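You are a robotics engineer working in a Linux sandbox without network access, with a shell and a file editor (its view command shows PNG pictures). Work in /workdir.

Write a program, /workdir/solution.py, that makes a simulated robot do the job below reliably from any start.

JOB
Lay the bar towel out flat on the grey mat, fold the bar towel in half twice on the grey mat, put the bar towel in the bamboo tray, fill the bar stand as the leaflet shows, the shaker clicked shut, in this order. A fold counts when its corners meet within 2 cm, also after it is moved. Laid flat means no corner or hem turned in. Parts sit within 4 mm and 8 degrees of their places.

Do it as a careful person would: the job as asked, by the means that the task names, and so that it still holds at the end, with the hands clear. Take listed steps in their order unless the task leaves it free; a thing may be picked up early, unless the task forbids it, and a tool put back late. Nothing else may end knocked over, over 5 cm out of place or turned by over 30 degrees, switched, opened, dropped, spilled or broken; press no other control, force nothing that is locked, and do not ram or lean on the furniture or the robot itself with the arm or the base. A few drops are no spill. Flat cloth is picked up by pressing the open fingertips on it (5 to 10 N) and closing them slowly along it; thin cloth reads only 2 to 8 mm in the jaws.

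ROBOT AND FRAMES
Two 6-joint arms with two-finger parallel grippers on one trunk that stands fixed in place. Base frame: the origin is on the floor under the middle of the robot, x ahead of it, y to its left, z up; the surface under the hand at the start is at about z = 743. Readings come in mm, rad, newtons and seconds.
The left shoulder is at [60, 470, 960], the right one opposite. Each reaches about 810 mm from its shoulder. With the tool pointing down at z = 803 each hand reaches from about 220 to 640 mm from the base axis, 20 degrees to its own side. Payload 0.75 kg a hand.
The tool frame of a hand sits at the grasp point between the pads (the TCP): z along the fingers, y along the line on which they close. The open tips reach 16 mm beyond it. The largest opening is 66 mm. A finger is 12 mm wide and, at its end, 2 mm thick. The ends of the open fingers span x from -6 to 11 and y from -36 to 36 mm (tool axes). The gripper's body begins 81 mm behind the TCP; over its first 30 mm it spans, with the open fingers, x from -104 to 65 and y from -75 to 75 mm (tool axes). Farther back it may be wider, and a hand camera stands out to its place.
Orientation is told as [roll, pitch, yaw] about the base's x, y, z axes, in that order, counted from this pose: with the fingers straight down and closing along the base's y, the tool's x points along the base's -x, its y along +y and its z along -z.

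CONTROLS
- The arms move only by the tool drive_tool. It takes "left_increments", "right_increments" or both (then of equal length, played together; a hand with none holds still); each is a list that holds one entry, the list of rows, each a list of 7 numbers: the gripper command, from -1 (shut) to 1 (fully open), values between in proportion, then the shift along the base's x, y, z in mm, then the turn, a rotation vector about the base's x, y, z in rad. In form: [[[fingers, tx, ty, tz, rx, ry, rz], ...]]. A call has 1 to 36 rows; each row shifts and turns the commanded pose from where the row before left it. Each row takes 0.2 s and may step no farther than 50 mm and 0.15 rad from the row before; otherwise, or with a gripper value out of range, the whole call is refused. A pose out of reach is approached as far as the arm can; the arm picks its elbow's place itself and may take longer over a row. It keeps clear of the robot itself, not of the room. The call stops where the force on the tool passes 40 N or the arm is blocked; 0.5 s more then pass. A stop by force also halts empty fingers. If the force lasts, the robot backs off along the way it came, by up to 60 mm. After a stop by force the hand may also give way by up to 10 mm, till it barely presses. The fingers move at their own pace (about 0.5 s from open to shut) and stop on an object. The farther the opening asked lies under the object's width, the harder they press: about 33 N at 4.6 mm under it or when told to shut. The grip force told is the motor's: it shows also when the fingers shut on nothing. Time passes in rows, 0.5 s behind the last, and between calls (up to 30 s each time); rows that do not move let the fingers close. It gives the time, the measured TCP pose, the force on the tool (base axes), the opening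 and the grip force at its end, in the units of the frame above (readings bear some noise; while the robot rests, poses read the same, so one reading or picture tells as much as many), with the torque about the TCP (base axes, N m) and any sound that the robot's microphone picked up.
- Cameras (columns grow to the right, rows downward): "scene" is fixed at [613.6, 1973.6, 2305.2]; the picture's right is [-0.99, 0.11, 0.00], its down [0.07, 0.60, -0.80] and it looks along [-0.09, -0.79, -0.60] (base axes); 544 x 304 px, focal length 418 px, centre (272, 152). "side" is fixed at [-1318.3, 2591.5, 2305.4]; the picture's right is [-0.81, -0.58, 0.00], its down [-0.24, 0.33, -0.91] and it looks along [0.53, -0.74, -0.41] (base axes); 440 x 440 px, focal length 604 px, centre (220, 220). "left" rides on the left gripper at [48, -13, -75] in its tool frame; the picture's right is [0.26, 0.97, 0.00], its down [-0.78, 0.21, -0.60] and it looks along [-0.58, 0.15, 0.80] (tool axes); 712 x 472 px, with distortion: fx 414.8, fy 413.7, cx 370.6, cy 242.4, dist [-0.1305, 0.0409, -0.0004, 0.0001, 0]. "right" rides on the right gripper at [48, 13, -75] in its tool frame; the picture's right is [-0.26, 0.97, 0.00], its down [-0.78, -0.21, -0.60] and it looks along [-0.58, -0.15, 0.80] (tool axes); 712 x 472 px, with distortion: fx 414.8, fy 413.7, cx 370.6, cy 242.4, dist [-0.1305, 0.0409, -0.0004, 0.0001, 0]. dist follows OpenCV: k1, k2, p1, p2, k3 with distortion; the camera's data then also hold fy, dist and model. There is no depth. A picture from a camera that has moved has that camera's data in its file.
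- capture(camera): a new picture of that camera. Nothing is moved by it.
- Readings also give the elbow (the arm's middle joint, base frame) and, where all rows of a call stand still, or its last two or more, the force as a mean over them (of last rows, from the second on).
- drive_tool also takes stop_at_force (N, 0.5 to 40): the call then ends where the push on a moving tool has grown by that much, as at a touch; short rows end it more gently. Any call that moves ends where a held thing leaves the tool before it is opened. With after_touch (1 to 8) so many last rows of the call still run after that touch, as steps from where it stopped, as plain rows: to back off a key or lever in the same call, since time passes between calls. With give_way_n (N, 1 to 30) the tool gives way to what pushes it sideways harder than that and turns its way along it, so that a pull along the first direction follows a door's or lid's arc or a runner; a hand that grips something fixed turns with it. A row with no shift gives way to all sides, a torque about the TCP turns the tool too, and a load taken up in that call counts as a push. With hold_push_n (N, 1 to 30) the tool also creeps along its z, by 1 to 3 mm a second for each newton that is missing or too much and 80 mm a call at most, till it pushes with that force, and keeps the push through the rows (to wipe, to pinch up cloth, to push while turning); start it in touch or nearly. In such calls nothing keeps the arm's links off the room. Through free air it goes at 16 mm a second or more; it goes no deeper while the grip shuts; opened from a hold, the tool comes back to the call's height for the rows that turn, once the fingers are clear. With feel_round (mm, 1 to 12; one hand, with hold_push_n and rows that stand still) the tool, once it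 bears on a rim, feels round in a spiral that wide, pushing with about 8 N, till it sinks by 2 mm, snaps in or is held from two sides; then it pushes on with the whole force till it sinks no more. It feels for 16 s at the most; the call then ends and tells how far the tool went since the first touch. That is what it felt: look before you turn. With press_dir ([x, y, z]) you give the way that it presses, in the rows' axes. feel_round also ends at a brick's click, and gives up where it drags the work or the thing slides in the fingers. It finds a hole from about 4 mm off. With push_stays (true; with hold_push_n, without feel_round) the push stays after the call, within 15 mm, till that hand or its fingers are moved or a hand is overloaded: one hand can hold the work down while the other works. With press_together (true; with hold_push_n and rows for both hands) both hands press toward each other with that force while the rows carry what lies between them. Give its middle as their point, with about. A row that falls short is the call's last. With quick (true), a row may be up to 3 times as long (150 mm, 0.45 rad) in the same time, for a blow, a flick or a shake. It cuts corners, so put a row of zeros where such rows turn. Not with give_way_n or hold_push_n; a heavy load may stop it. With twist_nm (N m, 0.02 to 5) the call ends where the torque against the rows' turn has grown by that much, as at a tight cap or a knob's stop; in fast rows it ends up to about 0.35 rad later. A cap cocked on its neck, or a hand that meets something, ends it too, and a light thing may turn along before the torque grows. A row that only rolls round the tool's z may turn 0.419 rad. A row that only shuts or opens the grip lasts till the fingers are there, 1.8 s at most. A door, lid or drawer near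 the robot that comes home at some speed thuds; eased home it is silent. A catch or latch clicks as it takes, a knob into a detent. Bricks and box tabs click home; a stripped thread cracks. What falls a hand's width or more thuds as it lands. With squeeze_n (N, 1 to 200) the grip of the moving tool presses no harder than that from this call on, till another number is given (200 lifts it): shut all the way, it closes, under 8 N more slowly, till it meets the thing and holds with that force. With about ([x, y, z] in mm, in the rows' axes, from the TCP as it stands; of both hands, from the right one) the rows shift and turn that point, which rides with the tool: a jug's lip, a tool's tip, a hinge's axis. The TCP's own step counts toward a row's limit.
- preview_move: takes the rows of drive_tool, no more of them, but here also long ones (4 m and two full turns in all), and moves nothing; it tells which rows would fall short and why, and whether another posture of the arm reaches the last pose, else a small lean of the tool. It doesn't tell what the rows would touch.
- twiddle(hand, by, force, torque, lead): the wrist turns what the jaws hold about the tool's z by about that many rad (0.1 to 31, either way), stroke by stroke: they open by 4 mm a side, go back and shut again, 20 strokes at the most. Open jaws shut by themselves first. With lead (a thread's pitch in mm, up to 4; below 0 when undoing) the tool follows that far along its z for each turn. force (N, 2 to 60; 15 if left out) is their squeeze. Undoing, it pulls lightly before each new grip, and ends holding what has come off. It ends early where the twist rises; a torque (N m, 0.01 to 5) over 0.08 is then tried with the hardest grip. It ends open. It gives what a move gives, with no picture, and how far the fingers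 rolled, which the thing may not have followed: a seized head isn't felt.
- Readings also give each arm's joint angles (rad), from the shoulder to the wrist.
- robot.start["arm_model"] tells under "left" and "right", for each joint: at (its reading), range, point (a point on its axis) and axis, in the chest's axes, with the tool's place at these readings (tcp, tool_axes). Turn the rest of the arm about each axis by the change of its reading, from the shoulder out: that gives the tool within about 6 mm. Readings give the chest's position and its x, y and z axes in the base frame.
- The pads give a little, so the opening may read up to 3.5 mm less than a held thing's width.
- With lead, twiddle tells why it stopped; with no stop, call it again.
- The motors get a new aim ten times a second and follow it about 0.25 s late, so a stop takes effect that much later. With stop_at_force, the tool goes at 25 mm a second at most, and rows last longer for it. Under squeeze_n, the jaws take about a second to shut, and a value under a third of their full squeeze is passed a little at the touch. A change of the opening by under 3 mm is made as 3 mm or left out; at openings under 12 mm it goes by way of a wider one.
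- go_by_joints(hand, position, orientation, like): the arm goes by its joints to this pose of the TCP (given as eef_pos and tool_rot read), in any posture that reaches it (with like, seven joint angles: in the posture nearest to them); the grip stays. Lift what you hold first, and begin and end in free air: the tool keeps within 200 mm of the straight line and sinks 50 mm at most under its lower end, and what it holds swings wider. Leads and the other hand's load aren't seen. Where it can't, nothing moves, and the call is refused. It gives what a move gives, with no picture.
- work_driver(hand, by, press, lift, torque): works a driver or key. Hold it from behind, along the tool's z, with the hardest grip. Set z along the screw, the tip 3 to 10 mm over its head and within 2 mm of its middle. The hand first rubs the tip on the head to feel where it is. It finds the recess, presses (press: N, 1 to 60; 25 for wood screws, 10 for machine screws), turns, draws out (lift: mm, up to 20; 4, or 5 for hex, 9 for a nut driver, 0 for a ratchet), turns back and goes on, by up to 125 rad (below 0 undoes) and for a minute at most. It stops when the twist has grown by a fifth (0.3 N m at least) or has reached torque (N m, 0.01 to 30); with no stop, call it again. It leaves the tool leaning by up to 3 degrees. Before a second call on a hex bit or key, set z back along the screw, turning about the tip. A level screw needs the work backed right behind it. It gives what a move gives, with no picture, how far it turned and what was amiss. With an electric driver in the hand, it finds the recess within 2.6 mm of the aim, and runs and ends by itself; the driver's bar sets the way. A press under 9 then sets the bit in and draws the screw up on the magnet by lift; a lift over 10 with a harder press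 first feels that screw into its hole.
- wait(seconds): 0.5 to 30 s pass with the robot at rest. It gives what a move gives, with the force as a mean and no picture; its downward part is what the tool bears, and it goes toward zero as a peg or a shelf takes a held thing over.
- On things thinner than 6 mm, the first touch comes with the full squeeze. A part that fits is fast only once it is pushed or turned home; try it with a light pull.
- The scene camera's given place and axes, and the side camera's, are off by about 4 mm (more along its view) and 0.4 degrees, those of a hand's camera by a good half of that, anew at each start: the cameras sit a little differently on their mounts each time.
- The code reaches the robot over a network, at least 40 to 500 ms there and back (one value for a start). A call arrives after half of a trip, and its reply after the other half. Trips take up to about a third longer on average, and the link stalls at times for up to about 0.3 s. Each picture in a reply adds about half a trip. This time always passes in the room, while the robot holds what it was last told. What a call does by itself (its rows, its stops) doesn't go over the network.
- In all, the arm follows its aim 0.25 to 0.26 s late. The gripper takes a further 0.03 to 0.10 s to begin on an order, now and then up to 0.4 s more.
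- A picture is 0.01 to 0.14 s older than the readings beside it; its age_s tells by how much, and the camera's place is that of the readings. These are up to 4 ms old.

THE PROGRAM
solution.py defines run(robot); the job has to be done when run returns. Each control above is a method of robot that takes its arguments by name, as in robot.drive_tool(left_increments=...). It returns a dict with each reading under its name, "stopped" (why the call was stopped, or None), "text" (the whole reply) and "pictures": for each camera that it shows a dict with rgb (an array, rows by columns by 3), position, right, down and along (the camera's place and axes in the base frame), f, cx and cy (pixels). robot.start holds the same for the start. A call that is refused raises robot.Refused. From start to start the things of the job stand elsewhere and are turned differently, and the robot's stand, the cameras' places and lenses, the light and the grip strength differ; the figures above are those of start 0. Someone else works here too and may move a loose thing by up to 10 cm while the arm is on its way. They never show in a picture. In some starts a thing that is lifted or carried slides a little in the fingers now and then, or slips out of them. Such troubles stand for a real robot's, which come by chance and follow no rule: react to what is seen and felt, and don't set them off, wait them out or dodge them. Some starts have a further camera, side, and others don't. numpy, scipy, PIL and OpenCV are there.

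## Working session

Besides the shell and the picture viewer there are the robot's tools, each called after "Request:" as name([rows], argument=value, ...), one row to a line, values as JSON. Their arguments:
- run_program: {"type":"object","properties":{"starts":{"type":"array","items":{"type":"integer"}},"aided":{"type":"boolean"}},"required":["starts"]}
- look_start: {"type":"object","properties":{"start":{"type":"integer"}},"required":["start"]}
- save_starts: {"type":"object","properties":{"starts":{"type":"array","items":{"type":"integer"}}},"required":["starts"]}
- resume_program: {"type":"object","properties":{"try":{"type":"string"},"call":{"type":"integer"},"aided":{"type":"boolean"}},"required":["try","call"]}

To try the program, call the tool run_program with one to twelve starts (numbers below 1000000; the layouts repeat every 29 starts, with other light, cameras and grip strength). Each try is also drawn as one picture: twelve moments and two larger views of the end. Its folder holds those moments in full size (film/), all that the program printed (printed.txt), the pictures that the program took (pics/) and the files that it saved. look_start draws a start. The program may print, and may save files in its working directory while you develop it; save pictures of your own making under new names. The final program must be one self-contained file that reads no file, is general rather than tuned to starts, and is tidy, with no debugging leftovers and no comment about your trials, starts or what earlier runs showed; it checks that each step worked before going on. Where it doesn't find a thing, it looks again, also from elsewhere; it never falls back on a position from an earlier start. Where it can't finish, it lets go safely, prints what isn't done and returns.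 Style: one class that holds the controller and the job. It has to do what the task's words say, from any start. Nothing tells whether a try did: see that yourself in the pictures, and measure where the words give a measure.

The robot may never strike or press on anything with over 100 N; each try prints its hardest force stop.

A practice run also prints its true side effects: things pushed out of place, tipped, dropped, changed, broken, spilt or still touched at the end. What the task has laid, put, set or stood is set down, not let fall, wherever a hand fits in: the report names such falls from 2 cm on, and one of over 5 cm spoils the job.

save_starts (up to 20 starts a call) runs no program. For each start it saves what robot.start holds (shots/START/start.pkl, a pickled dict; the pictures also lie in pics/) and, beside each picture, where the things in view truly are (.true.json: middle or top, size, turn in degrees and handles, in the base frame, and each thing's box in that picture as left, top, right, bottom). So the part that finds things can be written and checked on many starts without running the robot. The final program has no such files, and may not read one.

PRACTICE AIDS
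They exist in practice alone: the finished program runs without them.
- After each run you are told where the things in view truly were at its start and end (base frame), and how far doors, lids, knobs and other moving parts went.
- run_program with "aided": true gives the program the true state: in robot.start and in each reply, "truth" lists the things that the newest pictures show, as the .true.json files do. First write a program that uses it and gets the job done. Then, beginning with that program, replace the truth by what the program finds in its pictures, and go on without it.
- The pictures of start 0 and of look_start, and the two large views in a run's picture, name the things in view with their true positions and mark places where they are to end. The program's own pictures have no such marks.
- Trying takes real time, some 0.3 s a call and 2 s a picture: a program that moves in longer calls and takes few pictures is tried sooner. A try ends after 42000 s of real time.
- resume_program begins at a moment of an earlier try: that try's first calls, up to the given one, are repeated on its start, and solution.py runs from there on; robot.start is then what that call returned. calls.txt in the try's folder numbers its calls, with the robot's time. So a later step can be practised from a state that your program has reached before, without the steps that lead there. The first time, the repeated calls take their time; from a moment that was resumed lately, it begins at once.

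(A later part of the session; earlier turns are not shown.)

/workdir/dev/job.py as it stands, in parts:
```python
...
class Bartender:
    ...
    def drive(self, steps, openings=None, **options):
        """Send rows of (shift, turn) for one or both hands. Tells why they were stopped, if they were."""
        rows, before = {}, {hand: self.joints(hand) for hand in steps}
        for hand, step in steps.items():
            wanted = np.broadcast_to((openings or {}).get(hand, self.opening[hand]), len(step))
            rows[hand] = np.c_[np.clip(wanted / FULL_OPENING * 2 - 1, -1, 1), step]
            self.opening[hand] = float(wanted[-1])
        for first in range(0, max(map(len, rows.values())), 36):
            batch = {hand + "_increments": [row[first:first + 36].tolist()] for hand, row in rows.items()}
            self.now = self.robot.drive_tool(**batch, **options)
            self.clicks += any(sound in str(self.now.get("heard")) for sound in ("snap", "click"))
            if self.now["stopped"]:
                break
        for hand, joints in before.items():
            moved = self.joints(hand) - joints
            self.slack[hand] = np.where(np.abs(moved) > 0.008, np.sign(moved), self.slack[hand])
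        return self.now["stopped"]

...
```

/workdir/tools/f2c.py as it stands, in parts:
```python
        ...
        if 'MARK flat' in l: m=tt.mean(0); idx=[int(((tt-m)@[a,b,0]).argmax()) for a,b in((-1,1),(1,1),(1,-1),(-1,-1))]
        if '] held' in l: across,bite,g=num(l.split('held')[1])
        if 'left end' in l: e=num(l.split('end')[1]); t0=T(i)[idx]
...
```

```bash
cd /workdir && sed -i "s/if '\] held' in l: across,bite,g=num(l.split('held')\[1\])/if re.search(r'\] held -?\\\\d',l): across,bite,g=num(l.split('held')[1])/" tools/f2c.py && python3 tools/f2c.py '121_*' '123_*' '119_*' | tail -n +12
```

```text
21_215  bite 38 g2.0 tip[-1 -1 18] yaw 0.05 end-c2 [-51 -37] flip3 [-10   1  44] 4 [ -5 -12  45] | y3  13 y4   3 x3   0 x4   2 top 760 moved [0 0] [133.0, 184.0, 4.0]
21_216  bite 44 g2.2 tip[ 0  1 21] yaw 0.04 end-c2 [-50 -42] flip3 [  1 -19  51] 4 [  0 -22  50] | y3   7 y4   1 x3   5 x4   6 top 760 moved [0 0] [138.0, 181.0, 8.0]
21_217  bite 38 g2.2 tip[ 0  3 21] yaw 0.03 end-c2 [-49 -41] flip3 [-7  2 21] 4 [  5 -12  40] | y3   4 y4   1 x3   8 x4   9 top 758 moved [0 0] [138.0, 181.0, 4.0]
21_218  bite 44 g2.2 tip[ 2  3 20] yaw 0.05 end-c2 [-47 -40] flip3 [ 3  0 19] 4 [ 3 -2 20] | y3   4 y4   2 x3   6 x4   8 top 759 moved [2 1] [137.0, 181.0, 3.0]
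21_219  bite 41 g2.2 tip[ 0  2 23] yaw 0.02 end-c2 [-54 -41] flip3 [-14   8  23] 4 [-1 -8 31] | y3  14 y4   8 x3  -1 x4   0 top 762 moved [0 0] [130.0, 183.0, 4.0]
21_220  bite 41 g2.1 tip[ 0  1 21] yaw 0.04 end-c2 [-53 -42] flip3 [-2 -1 37] 4 [  1 -16  46] | y3  15 y4  11 x3  -1 x4  -1 top 761 moved [0 0] [131.0, 184.0, 4.0]
21_221  bite 39 g2.2 tip[ 0  3 20] yaw 0.05 end-c2 [-53 -40] flip3 [-8  6 21] 4 [  4 -13  32] | y3  11 y4   7 x3   1 x4   1 top 763 moved [0 0] [133.0, 181.0, 4.0]
21_222  bite 38 g2.1 tip[ 3  2 20] yaw 0.03 end-c2 [-51 -36] flip3 [ 0  8 23] 4 [  3 -46  44] | y3  16 y4  10 x3   6 x4   5 top 765 moved [1 0] [134.0, 183.0, 8.0]
21_232  bite 44 g1.9 tip[ 1  3 21] yaw 0.04 end-c2 [-46 -43] flip3 [-4  7 23] 4 [  3 -44  63] | y3  12 y4   8 x3   9 x4  10 top 762 moved [0 0] [140.0, 183.0, 12.0]
21_233  bite 39 g2.1 tip[ 0  2 21] yaw 0.03 end-c2 [-50 -41] flip3 [-5  2 19] 4 [-6 -1 22] | y3   5 y4   2 x3   4 x4   4 top 760 moved [0 0] [133.0, 181.0, 4.0]
21_234  bite 48 g1.9 tip[-1  4 28] yaw 0.02 end-c2 [-48 -44] flip3 [ -1 -11  58] 4 [  1 -23  66] | y3   8 y4   5 x3   7 x4   8 top 762 moved [1 0] [140.0, 180.0, 8.0]
21_235  bite 42 g2.2 tip[-2  4 21] yaw 0.05 end-c2 [-53 -41] flip3 [-13   8  18] 4 [-6  1 27] | y3  11 y4   7 x3  -3 x4  -2 top 763 moved [0 0] [133.0, 180.0, 4.0]
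23_244  bite 42 g2.0 tip[-1  6 35] yaw 0.08 end-c2 [-49 -43] flip3 [-12   6  53] 4 [-2 -7 64] | y3  20 y4  15 x3   1 x4   6 top 761 moved [0 0] [140.0, 189.0, 12.0]
23_246  bite 40 g2.1 tip[ 1  1 20] yaw 0.04 end-c2 [-51 -40] flip3 [-10  -4  13] 4 [  4 -10  30] | y3   1 y4  -2 x3  -1 x4   4 top 763 moved [0 1] [136.0, 178.0, 9.0]
23_248  bite 37 g2.1 tip[ 0  3 20] yaw 0.06 end-c2 [-52 -38] flip3 [ 4  2 31] 4 [-2 -6 33] | y3  17 y4   9 x3   2 x4   1 top 764 moved [0 0] [135.0, 185.0, 11.0]
23_249  bite 37 g2.3 tip[ 0  0 22] yaw 0.06 end-c2 [-48 -37] flip3 [ 8 -4 28] 4 [ 10 -20  36] | y3   2 y4  -2 x3   8 x4   9 top 758 moved [0 1] [137.0, 184.0, 4.0]
23_250  bite 41 g2.1 tip[ 0  3 22] yaw 0.05 end-c2 [-52 -43] flip3 [ 0 -7 26] 4 [-1 -6 29] | y3   1 y4   0 x3   4 x4   3 top 759 moved [0 0] [134.0, 180.0, 5.0]
23_251  bite 44 g2.6 tip[ 0  1 22] yaw 0.06 end-c2 [-54 -40] flip3 [ 4  3 26] 4 [-4 -5 31] | y3   6 y4   0 x3  10 x4   7 top 767 moved [0 0] [139.0, 183.0, 11.0]
23_262  bite 49 g2.2 tip[-2  1 18] yaw 0.04 end-c2 [-53 -46] flip3 [-17  -6  17] 4 [-11  -7  30] | y3  -3 y4   1 x3 -17 x4   5 top 767 moved [0 0] [139.0, 177.0, 10.0]
23_263  bite 50 g2.2 tip[ 2  7 30] yaw 0.00 end-c2 [-50 -44] flip3 [-1 -9 51] 4 [ -7 -10  54] | y3   9 y4   8 x3   8 x4   9 top 760 moved [3 0] [140.0, 183.0, 10.0]
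23_264  bite 50 g2.5 tip[ 2  3 21] yaw 0.02 end-c2 [-47 -34] flip3 [-1 10 51] 4 [ -4 -16  50] | y3  25 y4   8 x3   1 x4  -4 top 769 moved [1 1] [134.0, 184.0, 18.0]
23_265  bite 43 g2.2 tip[-1  7 28] yaw 0.05 end-c2 [-54 -42] flip3 [-10   9  46] 4 [-11   4  46] | y3  20 y4  13 x3   1 x4   3 top 762 moved [0 0] [135.0, 189.0, 10.0]
[[-0.02  0.01  0.2   0.4   0.3   0.47  1.    0.8 ]
 [ 0.12 -0.28  0.13  0.6   0.46  0.05  0.8   1.  ]]
```

```bash
cd /workdir && for s in 261:153:166 266:185:197 265:151:162 248:151:161; do IFS=: read a b c <<< $s; echo == $a; awk -v b=$b -v c=$c '$1>b && $1<=c' runs/123_start$a/moves.txt | sed "s/drive_tool //; s/'hold_push_n': 5.5, 'press_dir': \[0, 0, -1\]/PUSH/; s/real [0-9]* //" | cut -c1-260; done
```

```text
== 261
154 {} t 304.1 ('l', 30, [445.0, 139.7, 828.7], [6.4, -3.9, -1.2], 52.0) ('r', 30, [440.1, -194.1, 828.3], [4.8, 1.8, -2.5], 52.0)  
155 {} t 305.3 ('l', 2, [444.7, 142.6, 774.9], [0.5, -0.9, 1.8], 52.0) ('r', 2, [438.9, -196.8, 771.3], [-3.2, -1.8, 1.9], 52.0)  
156 {} t 306.3 ('l', 1, [443.0, 142.5, 764.0], [-0.1, -0.2, 1.0], 52.0) ('r', 1, [439.0, -196.1, 760.0], [-3.2, -1.0, 1.6], 52.0)  
157 {PUSH} t 308.7 ('r', 14, [439.4, -193.5, 759.0], [-1.0, -1.7, 3.2], 37.9) stopped in row 7 (right hand): the held thing left the tool; the commanded pose is now the measured one 
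158 {PUSH} t 311.2 ('r', 9, [440.6, -190.8, 758.9], [-1.2, 0.9, 3.1], 17.3) stopped in row 6 (right hand): the held thing left the tool; the commanded pose is now the measured one 
159 {PUSH} t 318.4 ('r', 6, [442.1, -188.6, 758.6], [-0.9, 1.1, 7.2], 0.4)  
160 {PUSH} t 332.8 ('l', 14, [447.5, 138.4, 760.9], [-1.0, 1.1, 8.0], 1.7)  
161 {} t 334.5 ('l', 2, [439.8, 144.6, 765.1], [4.0, -3.3, -2.5], 0.0) ('r', 2, [438.6, -191.5, 771.9], [3.8, 1.4, -3.0], 0.4)  
162 {} t 342.3 ('l', 35, [320.9, 140.0, 763.8], [3.3, -4.0, -3.0], 0.0) ('r', 35, [315.6, -202.4, 759.1], [1.6, -0.7, 1.1], 0.4)  
163 {} t 344.3 ('l', 2, [320.9, 139.7, 763.8], [1.5, -0.8, -0.8], 20.0)  
164 {} t 346.1 ('l', 5, [317.9, 140.2, 829.8], [0.1, 0.8, -3.6], 65.8)  
165 {} t 348.3 ('l', 7, [330.5, 330.5, 1011.5], [3.3, -1.3, 1.5], 65.8)  
166 {} t 349.3 ('r', 1, [315.5, -201.9, 758.9], [1.9, -1.2, 2.2], 0.4)  
== 266
186 {} t 340.0 ('l', 30, [445.2, 136.0, 827.3], [5.5, -4.2, -1.7], 51.9) ('r', 30, [440.0, -200.4, 829.4], [4.6, 1.6, -2.3], 51.9)  
187 {} t 341.0 ('l', 2, [446.1, 137.9, 776.8], [1.1, -1.2, 1.3], 51.9) ('r', 2, [436.4, -204.2, 772.6], [-4.0, -0.9, 2.3], 51.9)  
188 {} t 341.9 ('l', 1, [443.8, 138.3, 763.6], [1.4, -0.5, 3.1], 51.9) ('r', 1, [437.1, -204.3, 764.0], [-3.2, -0.9, 2.4], 51.9)  
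189 {PUSH} t 345.9 ('r', 14, [441.9, -203.6, 760.6], [0.9, 0.1, 1.4], 25.5) stopped in row 10 (right hand): the held thing left the tool; the commanded pose is now the measured one 
190 {PUSH} t 353.2 ('r', 7, [443.2, -200.9, 760.4], [-4.5, -1.9, 9.1], 2.7)  
191 {PUSH} t 361.6 ('l', 14, [444.9, 134.3, 760.8], [-1.1, 0.7, 7.4], 2.7)  
192 {} t 362.6 ('l', 2, [439.1, 138.8, 765.5], [-0.3, -3.1, -3.5], 2.7) ('r', 2, [440.4, -201.2, 773.2], [4.6, 4.6, -3.0], 2.4)  
193 {} t 370.3 ('l', 35, [327.8, 137.0, 786.8], [3.7, -5.7, -3.5], 2.7) ('r', 35, [321.0, -204.9, 760.0], [2.3, 1.6, 2.4], 2.4)  
194 {} t 372.1 ('l', 2, [326.0, 137.0, 786.7], [-1.3, 1.3, 0.3], 19.8)  
195 {} t 373.7 ('l', 5, [326.4, 138.9, 853.2], [-0.5, 1.0, -2.6], 66.0)  
197 {} t 376.5 ('r', 10, [411.9, -178.8, 861.4], [-4.9, -1.9, -0.1], 2.4)  
== 265
152 {} t 254.8 ('l', 28, [412.1, 162.4, 829.2], [5.2, -3.6, -2.2], 52.1) ('r', 28, [431.0, -175.1, 828.3], [5.0, 2.0, -2.9], 52.1)  
153 {} t 255.8 ('l', 2, [411.0, 164.3, 772.5], [1.8, -1.7, 2.0], 52.1) ('r', 2, [427.6, -177.1, 773.4], [-2.7, -2.6, 2.2], 52.1)  
154 {} t 256.6 ('l', 1, [411.8, 164.8, 761.8], [0.6, -0.7, 1.0], 52.1) ('r', 1, [429.3, -177.5, 763.0], [-3.6, -1.8, 1.7], 52.1)  
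155 {PUSH} t 266.1 ('r', 14, [432.0, -173.7, 760.3], [-3.8, -0.2, 7.4], 3.1)  
156 {PUSH} t 268.6 ('l', 14, [411.4, 164.7, 759.8], [1.0, -2.0, 5.8], 38.1) stopped in row 7 (left hand): the held thing left the tool; the commanded pose is now the measured one 
157 {PUSH} t 276.6 ('l', 10, [413.0, 163.7, 759.6], [-3.0, 3.0, 7.2], 2.8)  
158 {} t 277.5 ('l', 2, [407.3, 169.1, 769.7], [-0.5, -0.9, -3.1], 2.8) ('r', 2, [431.4, -174.1, 779.4], [3.9, 2.8, -3.4], 2.5)  
159 {} t 284.9 ('l', 34, [309.2, 160.4, 765.9], [3.4, -4.4, -1.8], 2.8) ('r', 34, [311.7, -183.3, 758.9], [3.4, -0.5, 2.8], 2.5)  
160 {} t 285.9 ('l', 2, [308.1, 160.8, 766.3], [2.7, -2.8, -2.1], 20.1)  
161 {} t 287.5 ('l', 5, [306.2, 161.4, 833.0], [0.1, 0.6, -3.0], 66.0)  
== 248
152 {} t 318.6 ('l', 30, [443.9, 104.4, 828.1], [3.8, -2.6, -2.1], 51.8) ('r', 30, [446.9, -219.8, 824.1], [3.8, 2.3, -3.4], 52.0)  
153 {} t 320.2 ('l', 3, [443.1, 108.3, 774.7], [1.5, -0.3, 1.4], 51.8) ('r', 3, [444.2, -221.2, 771.8], [-3.0, -1.6, 1.7], 52.0)  
154 {} t 321.3 ('l', 1, [442.7, 107.8, 762.7], [-0.6, 0.6, 1.0], 51.8) ('r', 1, [445.1, -219.9, 760.4], [-3.5, -1.5, 1.7], 52.0)  
155 {PUSH} t 331.0 ('r', 14, [447.8, -217.2, 758.4], [0.3, 1.3, 7.0], 2.3)  
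156 {PUSH} t 339.7 ('l', 14, [440.2, 104.6, 760.4], [-1.8, 0.4, 7.1], 2.5)  
157 {} t 341.0 ('l', 2, [436.3, 108.6, 767.0], [4.6, -4.9, -2.4], 2.5) ('r', 2, [443.6, -219.6, 771.5], [3.8, 2.1, -3.4], 2.3)  
158 {} t 349.0 ('l', 35, [314.6, 106.2, 766.7], [3.2, -5.9, -1.8], 2.5) ('r', 35, [316.2, -225.3, 759.9], [1.7, 1.3, 3.2], 2.3)  
159 {} t 355.3 ('l', 2, [313.4, 106.3, 765.9], [2.9, -2.6, -2.2], 20.5)  
160 {} t 357.2 ('l', 5, [312.7, 107.1, 831.9], [-0.3, 0.6, -2.2], 66.0)  
```

```bash
cd /workdir && cat src/60_bar.py
```

```text
    # ------------------------------------------------------------------ filling the stand

    def room(self, points, skip=()):
        """How far points stay from the robot's beam, the tray's rim and the bar things, also while they rise.

        The low rim needs only half as much room as the rest.
        """
        gaps = [np.maximum(points[:, 0] - BEAM_X, points[:, 2] - BEAM_Z).min()]
        if self.tray is not None:
            beside = np.abs((np.abs((points - self.tray[0]) @ self.tray[1])[:, :2] - TRAY_HALF - 3).max(1)) - 3
            gaps.append(2 * np.maximum(beside, points[:, 2] - TRAY_RIM_Z).min())
        if self.stand is not None:
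            local = (points - self.stand[:3]) @ turn(self.stand[3] * UP)
            gaps.append(np.c_[np.abs(local[:, :2]) - STAND_HALF, local[:, 2]].max(1).min())
        for name, foot in self.parts.items():
            if name not in skip:
                local = points - foot
                gaps.append((np.c_[local[:, 2], norm(local[:, :2])][:, None] - PROFILES[name]).max(2).min())
        return min(gaps)

    def seat(self, name):
        """Where a part's foot belongs."""
        if name in SITS_ON:
            top = self.parts[SITS_ON[name]] + PROFILES[SITS_ON[name]][-1, 0] * UP
        else:
            top = self.stand[:3] + HOLES[name][0] * compass(self.stand[3])
        return top - GRIPS[name][1] * UP

    def route(self, name, lean, first, last):
        """Poses that carry a part, clear of the others, from over its place to over its seat."""
        foot, seat = self.parts[name], self.seat(name)
        asides = wrap(last - self.outward("left", seat)), wrap(first - self.outward("left", foot))
        position, rotation = grip_pose(name, 0, 0, lean)
        shape = np.r_[hand_shape(grip_width(name)), (ring(-10, PROFILES[name][:, 1].max())[0] - position) @ rotation]
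        level, stations = seat[2] + GRIPS[name][1] + 25, []
        for place, aside in zip(np.linspace(seat, foot, 20), np.linspace(*asides, 20)):
            stations.append([place, self.outward("left", place) + aside])
            while self.room(placed(self.aloft("left", *grip_pose(name, at_height(place, level), stations[-1][1], lean)),
                                   shape), [name]) < 14:
                level += 10
            for station in stations[-2:]:
                station[0] = at_height(station[0], level)
        return [self.aloft("left", *grip_pose(name, place, heading, lean)) for place, heading in stations[::-1]]

    def plan_move(self, name, twist=None):
        """The lean and the two headings of a grip that best clears the other parts; it may have to turn the part."""
        hand = hand_shape(min(grip_width(name) + 16, FULL_OPENING))
        shaker = ["tin", "dome", "cap"] if name in SITS_ON else [name]

        def merit(place, heading, lean, skip):
            pose = grip_pose(name, place, heading, lean)
            postures = [self.reach("left", raised(pose, rise)) for rise in (-10, 30, 70)]
            if any(joints is None or abs(joints[5]) > 2.8 for joints in postures) or np.ptp(postures, axis=0).max() > 1:
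                return -np.inf
            room, stretch = self.room(placed(pose, hand), skip), norm(placed(pose, -200 * UP) - self.shoulder("left"))
            return (min(room, 14) + min(room, 30) / 8 - max(stretch - 560, 0) / 10
                    - wrap(heading - self.outward("left", place)) ** 2 / 2)

        plans = []
        headings = np.radians(np.arange(0, 360, 10))
        for lean in np.arange(0.0, 0.75, 0.1):
            taking = np.array([merit(self.parts[name], heading - (twist or 0), lean, [name]) for heading in headings])
            for i, heading in enumerate(headings):
                first = taking.argmax() if twist is None else i
                total = taking[first] + merit(self.seat(name), heading, lean, shaker) - 8 * lean
                plans.append((total, lean, headings[first] - (twist or 0), heading))
        total, *plan = max(plans)
        self.say('plan', name, total, np.degrees(plan))  #DBG
        if total == -np.inf:
            raise Trouble(f"the {name} cannot be brought to its place")
        return plan

    def look_over(self, place, heading, lean):
        """A picture from the empty left hand, over a place and higher than all the parts."""
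        self.opening["left"] = FULL_OPENING
        self.swing({"left": self.aloft("left", at_height(place, OVER_BAR_Z), attitude(heading, lean))})
        return self.look("left")

    def look_down_at(self, target, heading, lean):
        return self.look_over(target - (30 + (OVER_BAR_Z - target[2]) * np.tan(lean)) * compass(heading), heading, lean)

    def check_part(self, name, view):
        """Make sure that a view shows a part near its known place, and note its exact place."""
        foot, quality = self.fit_part([view], name, self.parts[name])
        self.say('check', name, foot - self.parts[name], quality, self.off(name, foot), self.tr(name).get('tilt'))  #DBG
        if quality < GOOD_FIT:
            raise Trouble(f"the {name} is not where it should be")
        self.parts[name] = foot

    def check_stand(self, name, heading, lean):
        """Find the stand's exact place, with the hand held as it will work at a part's seat. Tells the view."""
        for aside, lean in ((0, lean), (1.2, 0.1), (-1.2, 0.1)):
            view = self.look_down_at(at_height(self.seat(name), STAND_Z), heading + aside, lean)
            stand, quality = self.fit_stand([view], self.stand)
            self.say('stand', (stand - self.stand) * [1, 1, 1, 100], stand[2], quality)  #DBG
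            if quality > GOOD_FIT:
                break
        else:
            raise Trouble("the stand is not where it was")
        for seated in self.seated:
            self.parts[seated] = self.parts[seated] + (stand - self.stand)[:3]
        self.stand = stand
        return view

    def label_turn(self):
        """Look at the bottle from all round. Tells how far to turn it for its label to face the stand's front."""
        headings = self.outward("left", self.parts["bottle"]) + np.array([-2.3, -0.9, 0.9, 2.3])
        views = [self.look_over(self.parts["bottle"] - 150 * compass(heading), heading, 0.25) for heading in headings]
        self.say('label', np.degrees(wrap(self.see_label(views) - self.mat_yaw - np.radians(self.tr('bottle')['yaw'] - 90))))  #DBG
        return wrap(self.stand[3] - np.pi / 2 - self.see_label(views))

    def levers(self, point):
        """How a point of the left tool moves with each joint."""
        position, rotation, points, axes = self.chain("left", self.joints("left"))
        return np.cross(axes, position + rotation @ point - points)

    def lower(self, point, target, gate, least):
        """Lower a point of the left tool toward a target till something bears it, or it is at the least height.

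        Waist and wrist, which have little play, keep it over the target, with most care at the height of the gate.
        Tells the height that is left.
        """
        for _ in range(40):
            miss = target - placed(self.pose("left"), point)
            self.say('   lower', -miss, 0, self.force('left'))  #DBG
            if self.force("left")[2] > TOUCH_FORCE or -miss[2] < least + 1:
                break
            drop = np.clip((-miss[2] - gate) / 3, 3.5, 10)
            if 0 < -miss[2] - gate < 7 and norm(miss[:2]) > 0.9:
                drop = 1.5
            joints = self.reach("left", raised(self.pose("left"), -drop), self.joints("left"))
            if joints is None:
                raise Trouble("the left hand is at the end of its reach")
            joints += np.linalg.pinv(self.levers(point)[:, :2].T * [1, 0, 0, 0, 1, 0]) @ (0.7 * miss[:2])
            if self.follow({"left": [joints]}):
                raise Trouble("the left hand was stopped on its way down")
        return -miss[2]

    def holds_part(self):
        return self.gap("left") > self.opening["left"] + 2

    def take_part(self, name, heading, lean):
        """Grip a part after a last look at it, and note its pose in the tool frame."""
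        self.check_part(name, self.look_down_at(self.parts[name] + GRIPS[name][0] / 2 * UP, heading, lean))
        foot, height = self.parts[name], GRIPS[name][0]
        position, rotation = grip_pose(name, foot, heading, lean)
        self.opening["left"] = grip_width(name) + 16
        self.glide({"left": [self.aloft("left", at_height(position, OVER_BAR_Z), rotation)]}, 20)
        for rise in (0, 3):
            self.glide({"left": [(position + 35 * UP, rotation)]}, 20)
            if self.lower(PAD, foot + (height + rise) * UP, 0, 0) > 6:
                raise Trouble(f"the fingers did not get down to the {name}")
            self.set_fingers(["left"], grip_width(name) - 10, 5)
            self.say('grip', self.gap('left'), grip_width(name))  #DBG
            if self.gap("left") < grip_width(name) + 5:
                break
            self.set_fingers(["left"], grip_width(name) + 16, 2)
        if abs(self.gap("left") - grip_width(name)) > 5:
            raise Trouble(f"the fingers missed the {name}")
        position, rotation = self.pose("left")
        foot = (foot - position) @ rotation
        self.held = foot - [0, (foot + height * rotation[2])[1], 0], rotation.T

    def carry_part(self, name, poses):
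        """Lift a part gently, and lead it through poses."""
        for path, step in ((poses[:1], 10), (poses[1:], 25)):
            if self.glide({"left": path}, step) or not self.holds_part():
                raise Trouble(f"the {name} slipped or was stopped on its way")

    def press(self, point, force):
        """Press straight down with a point of the left tool, and let up again."""
        joints, bend = self.joints("left"), -force * self.levers(point)[:, 2] / 1000 * JOINT_GIVE
        slack = np.clip(self.slack["left"] + bend / JOINT_PLAY, -1, 1) - self.slack["left"]
        self.drive({"left": increments([self.aim_of("left", joints + part * bend, self.slack["left"] + part * slack)
                                        for part in (0, 0.25, 0.5, 0.75, 1, 1, 1, 1, 0.5, 0)])})
        self.say('press', force, placed(self.pose('left'), point) - placed(self.true_pose('left', joints), point), self.now['left_contact_force'], self.clicks, self.now['stopped'])  #DBG

    def click_home(self, point):
        """Press ever harder with a point of the left tool till a click is heard. Tells whether it was."""
        for force in (10, 17, 23, 28, 33):
            if not self.clicks:
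                self.press(point, force)
        return self.clicks > 0

    def close_cap(self, heading, lean):
        """Press the cap home with the shut fingertips, as it would slide in a grip."""
        top, rotation, tip = self.parts["cap"] + PROFILES["cap"][-1, 0] * UP, attitude(heading, lean), lowest_tip(lean)
        self.set_fingers(["left"], 0, 3)
        self.glide({"left": [(top + 20 * UP - rotation @ tip, rotation)]}, 10)
        done = abs(self.lower(tip, top, 0, -10)) < 7 and self.click_home(tip)
        self.clear_hand()
        if not done:
            raise Trouble("the cap does not click shut")

    def hover(self, name, place, rotation):
        """Hold a part over a place and see from two sides how it sits in the fingers. Tells the views."""
        self.glide({"left": [(place + 32 * UP - rotation @ self.held[0], rotation)]}, 15)
        views = [self.side_view(place), self.look("left")]
        self.fit_held(name, views)
        return views

    def set_down(self, name, place, depth, rotation):
        """Lower a held part, upright, to a place at some depth under a rim. Tells the height that is left."""
        tilt = np.cross(rotation @ self.held[1][:, 2], UP)
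        plain, upright = ((place - way @ self.held[0], way) for way in (rotation, turn(tilt) @ rotation))
        tilted = name != "cap" or norm(tilt) > 0.1
        pose = upright if tilted and self.in_reach("left", upright, (-5, depth + 20)) else plain
        self.glide({"left": [raised(pose, depth + 20)]}, 15)
        return self.lower(self.held[0], place, depth, -12)

    def insert(self, name, rotation):
        """Set a held part into its seat; where it meets the rim, lift it and try a little aside."""
        depth, self.clicks = GRIPS[name][1], 0
        for aside in ((0, 0), (0, 0), (-2.5, 0), (2.5, 0), (0, 2.5), (0, -2.5)):
            views = self.hover(name, self.seat(name) + depth * UP, rotation)
            if name == "cap":
                foot, quality = self.fit_part(views, "dome", self.parts["dome"], 3)
                self.say('refit', foot - self.parts["dome"], quality, self.off("dome", foot))  #DBG
                if quality > GOOD_FIT:
                    self.parts["dome"] = foot
            height = self.set_down(name, self.seat(name) + at_height(rotation[:, :2] @ aside, 0), depth, rotation)
            self.say('height', 0, height, self.clicks)  #DBG
            if not self.holds_part():
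                break
            if height < 6 and (name != "dome" or self.click_home(self.held[0])):
                return
        raise Trouble(f"the {name} did not go into its place")

    def put_back(self, name, route):
        """Carry a held part back along its route, and stand it where it was taken."""
        nearest = np.argmin([norm((pose[0] - self.pose("left")[0])[:2]) for pose in route])
        if nearest:
            self.carry_part(name, route[nearest::-1])
        self.hover(name, self.parts[name], route[0][1])
        self.set_down(name, self.parts[name], 0, route[0][1])

    def move_part(self, name):
        """Bring a part to its seat, and see that it is there. If it does not go in, it is put back."""
        lean, first, last = self.plan_move(name, self.label_turn() if name == "bottle" else None)
        view = self.check_stand(name, last, lean)
        if name in SITS_ON:
            self.check_part(SITS_ON[name], view)
        self.take_part(name, first, lean)
        self.mark('held' + name)  #DBG
        route = self.route(name, lean, first, last)
        try:
            self.carry_part(name, route)
            self.insert(name, attitude(last, lean))
        except Trouble:
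            if self.holds_part():
                self.put_back(name, route)
            raise
        self.release_part()
        self.parts[name] = self.seat(name)
        if name in HOLES:
            self.check_part(name, self.check_stand(name, last, lean))
            if norm((self.parts[name] - self.seat(name))[:2]) > 10:
                raise Trouble(f"the {name} does not sit in its hole")
        elif not self.clicks:
            self.close_cap(last, lean)
        self.seated.append(name)

    def clear_hand(self):
        """Raise the left hand over all the parts."""
        position, rotation = self.pose("left")
        if position[2] < OVER_BAR_Z - 10:
            self.glide({"left": [self.aloft("left", at_height(position, OVER_BAR_Z), rotation)]}, 15)

    def release_part(self):
        """Open the left hand just enough to leave what it holds, and withdraw both hands."""
        self.set_fingers(["left"], min(self.gap("left") + 16 + 10 * (not self.holds_part()), FULL_OPENING), 4)
        self.clear_hand()
        self.swing({"right": self.resting_pose("right")})

    def fill_stand(self):
        """Seat the parts in the leaflet's order. After any trouble, look anew for all that are still loose."""
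        for _ in range(BAR_TRIES):
            missing = self.survey_bar()
            try:
                for name in list(GRIPS)[len(self.seated):]:
                    if name in missing or "stand" in missing:
                        raise Trouble(f"the {' and the '.join(missing)} cannot be found")
                    self.move_part(name)
                return
            except Trouble as trouble:
                self.say('Trouble:', trouble, self.now['stopped'], self.pose('left')[0])  #DBG
                reason = trouble
                self.release_part()
        raise reason
```

```bash
cd /workdir && sed -n '/MARK bar/,$p' runs/121_start232/out.txt | cut -c1-200 | tail -75
```

```text
[452]    lower [-0.3 -0.8 20. ] 0 [ 0.7 -0.1  0.7]
[453]    lower [ 0.2 -0.2 17. ] 0 [ 0.6 -0.6  2.1]
[454]    lower [-0.   0.2 13.1] 0 [ 0.8 -0.8  2.3]
[455]    lower [-0.6  0.3  8.8] 0 [-0.4 -0.9  1.6]
[456]    lower [0.1 0.2 5.4] 0 [ 1.7 -1.3  0.9]
[457]    lower [0.7 0.2 3.9] 0 [-1.1  0.4  3.7]
[458]    lower [1.4 0.6 3.5] 0 [ 0.9  1.3 14.6]
[458] height 0 3.49 0
[463] stand [ 2.  -0.6 -0.8 -0.3] 767.59 0.89
[463] check jigger [3.  0.6 0. ] 0.9 [ 1.  -1.5 -1.6] 0
[471] label 0.03
[471] plan bottle 29.63 [  0.  310.1 280. ]
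[473] stand [-0.   0.2  0.3  0.4] 767.84 0.93
[475] check bottle [0.3 0.2 0. ] 0.9 [ 1.4 -1.5 -0. ] 0
[477]    lower [ 2.8 -2.  35. ] 0 [ 1.2 -0.1  1.5]
[478]    lower [ 0.8  0.1 24.5] 0 [0.8 0.4 0.8]
[479]    lower [ 0.5  0.1 16.6] 0 [-0.2 -0.4  2.1]
[480]    lower [-1.3  0.5 10.2] 0 [-0.7 -0.5  2. ]
[481]    lower [ 0.7 -0.4  6.7] 0 [-0.1  0.6  2.1]
[482]    lower [ 0.2 -0.5  3.8] 0 [1.1 0.8 2.1]
[483]    lower [ 0.3 -0.4  0.1] 0 [1.3 0.4 2.4]
[484] grip 18.2 18.6
[484] MARK heldbottle t 809.3
[489] side [ 0.3 -2.6 -0.8] 0.86
[490] held [ 0.4 -0.   0.8  0.6 -0.6] 0.76 [-0.   0.4  1.3  0.9 -1.1] 0.78 [ 1.3 -2.  -1. ] [0.5 0.5] 1
[491]    lower [ 0.6 -2.  42. ] 0 [ 6.2  0.9 -0.3]
[492]    lower [ 1.6  0.6 36.9] 0 [ 1.3 -0.3  0.9]
[493]    lower [ 0.3  0.8 31.1] 0 [1.7 0.5 1.8]
[494]    lower [-0.2 -0.4 26.8] 0 [-2.   0.4  0.6]
[495]    lower [-1.6 -0.6 23.1] 0 [-2.3 -0.3  0. ]
[496]    lower [ 0.2  0.3 22.2] 0 [ 1.8 -0.4  1.3]
[497]    lower [ 1.4  0.5 20.6] 0 [ 2.1 -0.5  1.4]
[498]    lower [ 0.7 -0.2 16.9] 0 [1.5 0.7 0.6]
[499]    lower [-0.3 -0.2 13.3] 0 [ 1.4 -0.6  1.7]
[500]    lower [ 0.4 -0.4  8.9] 0 [0.8 0.5 0.8]
[501]    lower [-0.1  0.3  6.1] 0 [ 2.2 -0.1  1.5]
[502]    lower [-0.4  0.3  1.4] 0 [-0.9 -0.2 -0.7]
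[503]    lower [-0.1  0.2  0.7] 0 [1.4 0.1 4.9]
[504]    lower [ 0.8 -0.3  0.9] 0 [0.1 0.3 6.1]
[504] height 0 0.88 0
[509] stand [-0.1 -0.3  0.  -0.1] 767.89 0.9
[509] check bottle [ 0.8 -0.5 -0. ] 0.91 [ 0.6 -2.8 -2.2] 0
[509] plan muddler 32.99 [ 11.5 350.   40. ]
[511] stand [-0.1  0.8 -0.6 -0.7] 767.32 0.54
[513] check muddler [-0.7  1.5 -0. ] 0.88 [ 1.4 -0.3  0.5] 0
[515]    lower [ 0.7  0.6 36.7] 0 [-0.5  0.2  2.7]
[516]    lower [ 0.9 -0.2 26.2] 0 [1.3 0.7 2.5]
[517]    lower [-0.3 -0.6 17.2] 0 [ 0.7 -0.3  2.1]
[518]    lower [ 0.4 -0.1 11.4] 0 [0.3 0.  1.7]
[519]    lower [0.6 0.7 6.8] 0 [0.1 0.6 1.5]
[520]    lower [-0.6 -0.5  3.4] 0 [ 0.8 -0.1  2.2]
[521]    lower [-0.5  0.4 -0.2] 0 [ 0.1 -0.7  2. ]
[522] grip 20.9 22.0
[522] MARK heldmuddler t 863.1
[527] side [-0.8 -3.1 -0.9] 0.87
[528] held [ 0.1 -0.2  0.8 -0.4 -0.6] 0.76 [-0.4  0.2  1.5 -0.1 -0.9] 0.76 [ 1.  -1.1 -1.4] [-1.  -0.1] 2
[529]    lower [ 0.4  0.8 42. ] 0 [-8.7 -0.4 -1.8]
[530]    lower [ 0.2  0.7 35.7] 0 [ 1.4 -0.1  1.4]
[531]    lower [-0.1  0.5 30.4] 0 [1.  0.  0.8]
[532]    lower [ 0.5  0.3 26.4] 0 [0.3 1.5 1.8]
[533]    lower [ 0.3 -0.6 23.7] 0 [ 1.7 -0.2  1.6]
[534]    lower [-0.7 -0.3 18.6] 0 [-1.4 -0.5  0.9]
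[535]    lower [ 0.5  0.  16.3] 0 [ 1.3 -0.1  1.7]
[536]    lower [ 0.3  0.6 12.8] 0 [1.7 0.8 2. ]
[537]    lower [0.4 0.8 9.6] 0 [1.4 0.1 2.1]
[538]    lower [ 0.1 -0.9  6. ] 0 [ 0.9 -0.6  1.1]
[539]    lower [-0.  -0.7  2.6] 0 [1.2 0.1 1.3]
[540]    lower [1.4 0.5 1.4] 0 [2.3 0.2 5. ]
[541]    lower [2.3 0.5 1.3] 0 [ 0.2 -0.9  8.5]
[541] height 0 1.31 0
[546] stand [ 1.4  0.8 -0.   0.1] 767.3 0.37
[548] stand [-0.1  0.1  0.1 -0. ] 767.44 0.93
[548] check muddler [0.1 0.7 0. ] 0.77 [ 0.5 -0.1 -2.2] 0
[548] BAR DONE
[550] MARK end t 908.6
```

```bash
cd /workdir && sed -n '/plan jigger/,/^\[452\]/p' runs/121_start232/out.txt | cut -c1-150 | awk '/lower/{l2=l1;l1=$0;next} /height/{print l2; print l1} {print}'; grep -h -A40 'MARK heldjigger' runs/121_start*/out.txt | grep -E 'height' | head -30 | tr '\n' ' '; for s in 240 244; do grep -ci . runs/122_start$s/calls.txt; done
```

```text
[292] plan jigger 32.03 [  0. 330. 250.]
[294] stand [-0.1 -0.6 -0.7  0.2] 767.57 0.96
[296] check jigger [-1.2  1.4 -0. ] 0.92 [-0.6  0.5  0. ] 0
[305] grip 32.9 33.46
[305] MARK heldjigger t 571.7
[310] side [-1.  -3.1 -0.9] 0.92
[311] held [ 0.1  0.  -0.9 -0.6 -0.2] 0.72 [ 0.6  0.1 -2.5 -0.7 -0.4] 0.79 [ 0.2 -0.4  2.1] [0.1 1.3] 1
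[316]    lower [ 0.7 -0.4 26.1] 0 [0.2 1.3 3.9]
[317]    lower [ 1.4  0.  23.5] 0 [ 1.7 -0.8  7.5]
[317] height 0 23.49 0
[320] side [ 0.2 -6.1 -1.9] 0.92
[321] held [-0.5 -0.  -0.9 -0.2 -0. ] 0.76 [ 0.2  0.  -3.  -0.3 -0.1] 0.88 [ 0.4 -0.1  1.6] [1.2 1.2] 1
[326]    lower [ 0.4  0.7 25.5] 0 [-3.9  0.7  2.8]
[327]    lower [-0.3  0.7 25.1] 0 [-7.4  1.9  7.2]
[327] height 0 25.13 0
[330] side [-0.5 -4.9 -1.4] 0.96
[331] held [-0.3  0.4 -0.3 -0.   0.5] 0.74 [-0.1  0.2 -0.7 -0.1  0.7] 0.79 [ 1.  -0.3  1.2] [0.7 1.3] 1
[336]    lower [-0.1 -0.2 25.9] 0 [2.1 0.  2. ]
[337]    lower [ 1.4  0.9 25.1] 0 [2.1 0.9 8.4]
[337] height 0 25.13 0
[340] side [-0.3 -7.1 -2.3] 0.89
[341] held [ 0.1 -0.3 -0.7 -0.1 -0.1] 0.84 [ 0.5 -0.6 -1.5 -0.3  0.1] 0.86 [ 0.9 -1.1  1.1] [0.8 1.8] 2
[345]    lower [ 0.2  0.  25.8] 0 [ 1.3 -0.4  1.6]
[346]    lower [ 1.1 -0.4 25.6] 0 [ 1.3 -0.6  7.8]
[346] height 0 25.64 0
[349] side [-1.4 -5.9 -1.9] 0.95
[350] held [ 0.1 -0.1 -0.5  0.4 -0.3] 0.79 [ 0.2  0.  -0.8  0.5 -0.5] 0.78 [ 0.4 -0.4  1.6] [1.1 0.9] 1
[355]    lower [ 0.1  0.2 26. ] 0 [-5.6  1.7  4.5]
[356]    lower [ 0.2  0.8 25.8] 0 [-3.6  1.7  6.7]
[356] height 0 25.8 0
[359] side [-0.4 -5.6 -1.5] 0.98
[360] held [-0.   0.1 -0.2 -0.3 -0.1] 0.79 [-0.   0.2 -0.3 -0.3 -0.2] 0.77 [ 0.8 -0.9  1. ] [1.2 1.3] 1
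[366]    lower [ 1.8  0.7 25.7] 0 [0.9 0.4 5.6]
[367]    lower [ 2.5  0.6 25.3] 0 [6.4 0.1 8.9]
[367] height 0 25.28 0
[372] side [-0.6 -7.4 -0.1] 0.18
[373] held [-1.1  0.2 -0.3 -0.5  0.4] 0.77 [-1.2 -0.  -0.3 -0.7  0.8] 0.75 [-0.1  0.3  1.2] [-1.9  0.5] 2
[379] Trouble: the jigger did not go into its place None [359.2 264.  809.5]
[391] bar {'stand': 86, 'jigger': 85, 'bottle': 76, 'muddler': 78}
[391] plan jigger 32.32 [  0. 330. 250.]
[393] stand [-1.5 -1.  -0.5 -0.2] 768.38 0.98
[395] check jigger [-0.8  1.9 -0. ] 0.92 [-0.8  0.4 -0. ] 0
[404] grip 32.7 33.46
[404] MARK heldjigger t 702.8
[409] side [-1.6 -2.5 -0.8] 0.96
[410] held [ 0.2 -0.3 -1.   0.3 -0.3] 0.74 [ 1.4 -0.4 -2.9 -0.3 -0.3] 0.79 [ 0.5 -1.1 -0.1] [-0.7  0.6] 1
[419]    lower [ 0.5  0.5 22.9] 0 [-2.7  1.3  5.1]
[420]    lower [ 2.5 -0.4 22.2] 0 [0.9 1.8 6.8]
[420] height 0 22.17 0
[423] side [-1.9 -5.7 -2. ] 0.87
[424] held [-0.6 -0.2 -1.1 -1.5 -0.6] 0.46 [ 1.3 -0.6 -4.6  0.6 -3.7] 0.79 [ 0.1 -0.6  2.3] [ 4.1 -1.3] 5
[431]    lower [-0.7  0.  22.2] 0 [-3.7  2.   3.4]
[432]    lower [-0.7 -0.1 22.2] 0 [-2.8  1.7  7.1]
[432] height 0 22.17 0
[435] side [-1.4 -3.7 -1.1] 0.96
[436] held [-0.2  0.2 -1.3 -0.9  0.1] 0.63 [ 0.7  0.1 -3.7 -1.2  0.2] 0.74 [ 0.8 -0.1  1.7] [ 3.9 -0.5] 4
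[441]    lower [-1.3  0.4 25.9] 0 [-4.2  1.2  3.4]
[442]    lower [ 0.4  0.1 25.9] 0 [-4.1  1.   6.1]
[442] height 0 25.93 0
[445] side [-2.6 -3.7 -1.3] 0.87
[446] held [ 0.   0.1 -0.  -0.3  0.2] 0.75 [ 0.1 -0.  -0.  -0.3  0.3] 0.73 [ 0.  -0.8  2. ] [3.  0.5] 3
[392] height 0 -0.86 0 [347] height 0 22.51 0 [359] height 0 21.26 0 [370] height 0 22.1 0 [344] height 0 25.91 0 [362] height 0 4.08 0 [391] height 0 0.78 0 [326] height 0 0.34 0 [332] height 0 0.01 0 [362] height 0 -0.22 0 [324] height 0 20.71 0 [334] height 0 22.08 0 [344] height 0 22.03 0 [317] height 0 23.49 0 [327] height 0 25.13 0 [337] height 0 25.13 0 [346] height 0 25.64 0 [420] height 0 22.17 0 [432] height 0 22.17 0 [442] height 0 25.93 0 [330] height 0 0.71 0 [337] height 0 0.53 0 [367] height 0 0.31 0 596
754
```

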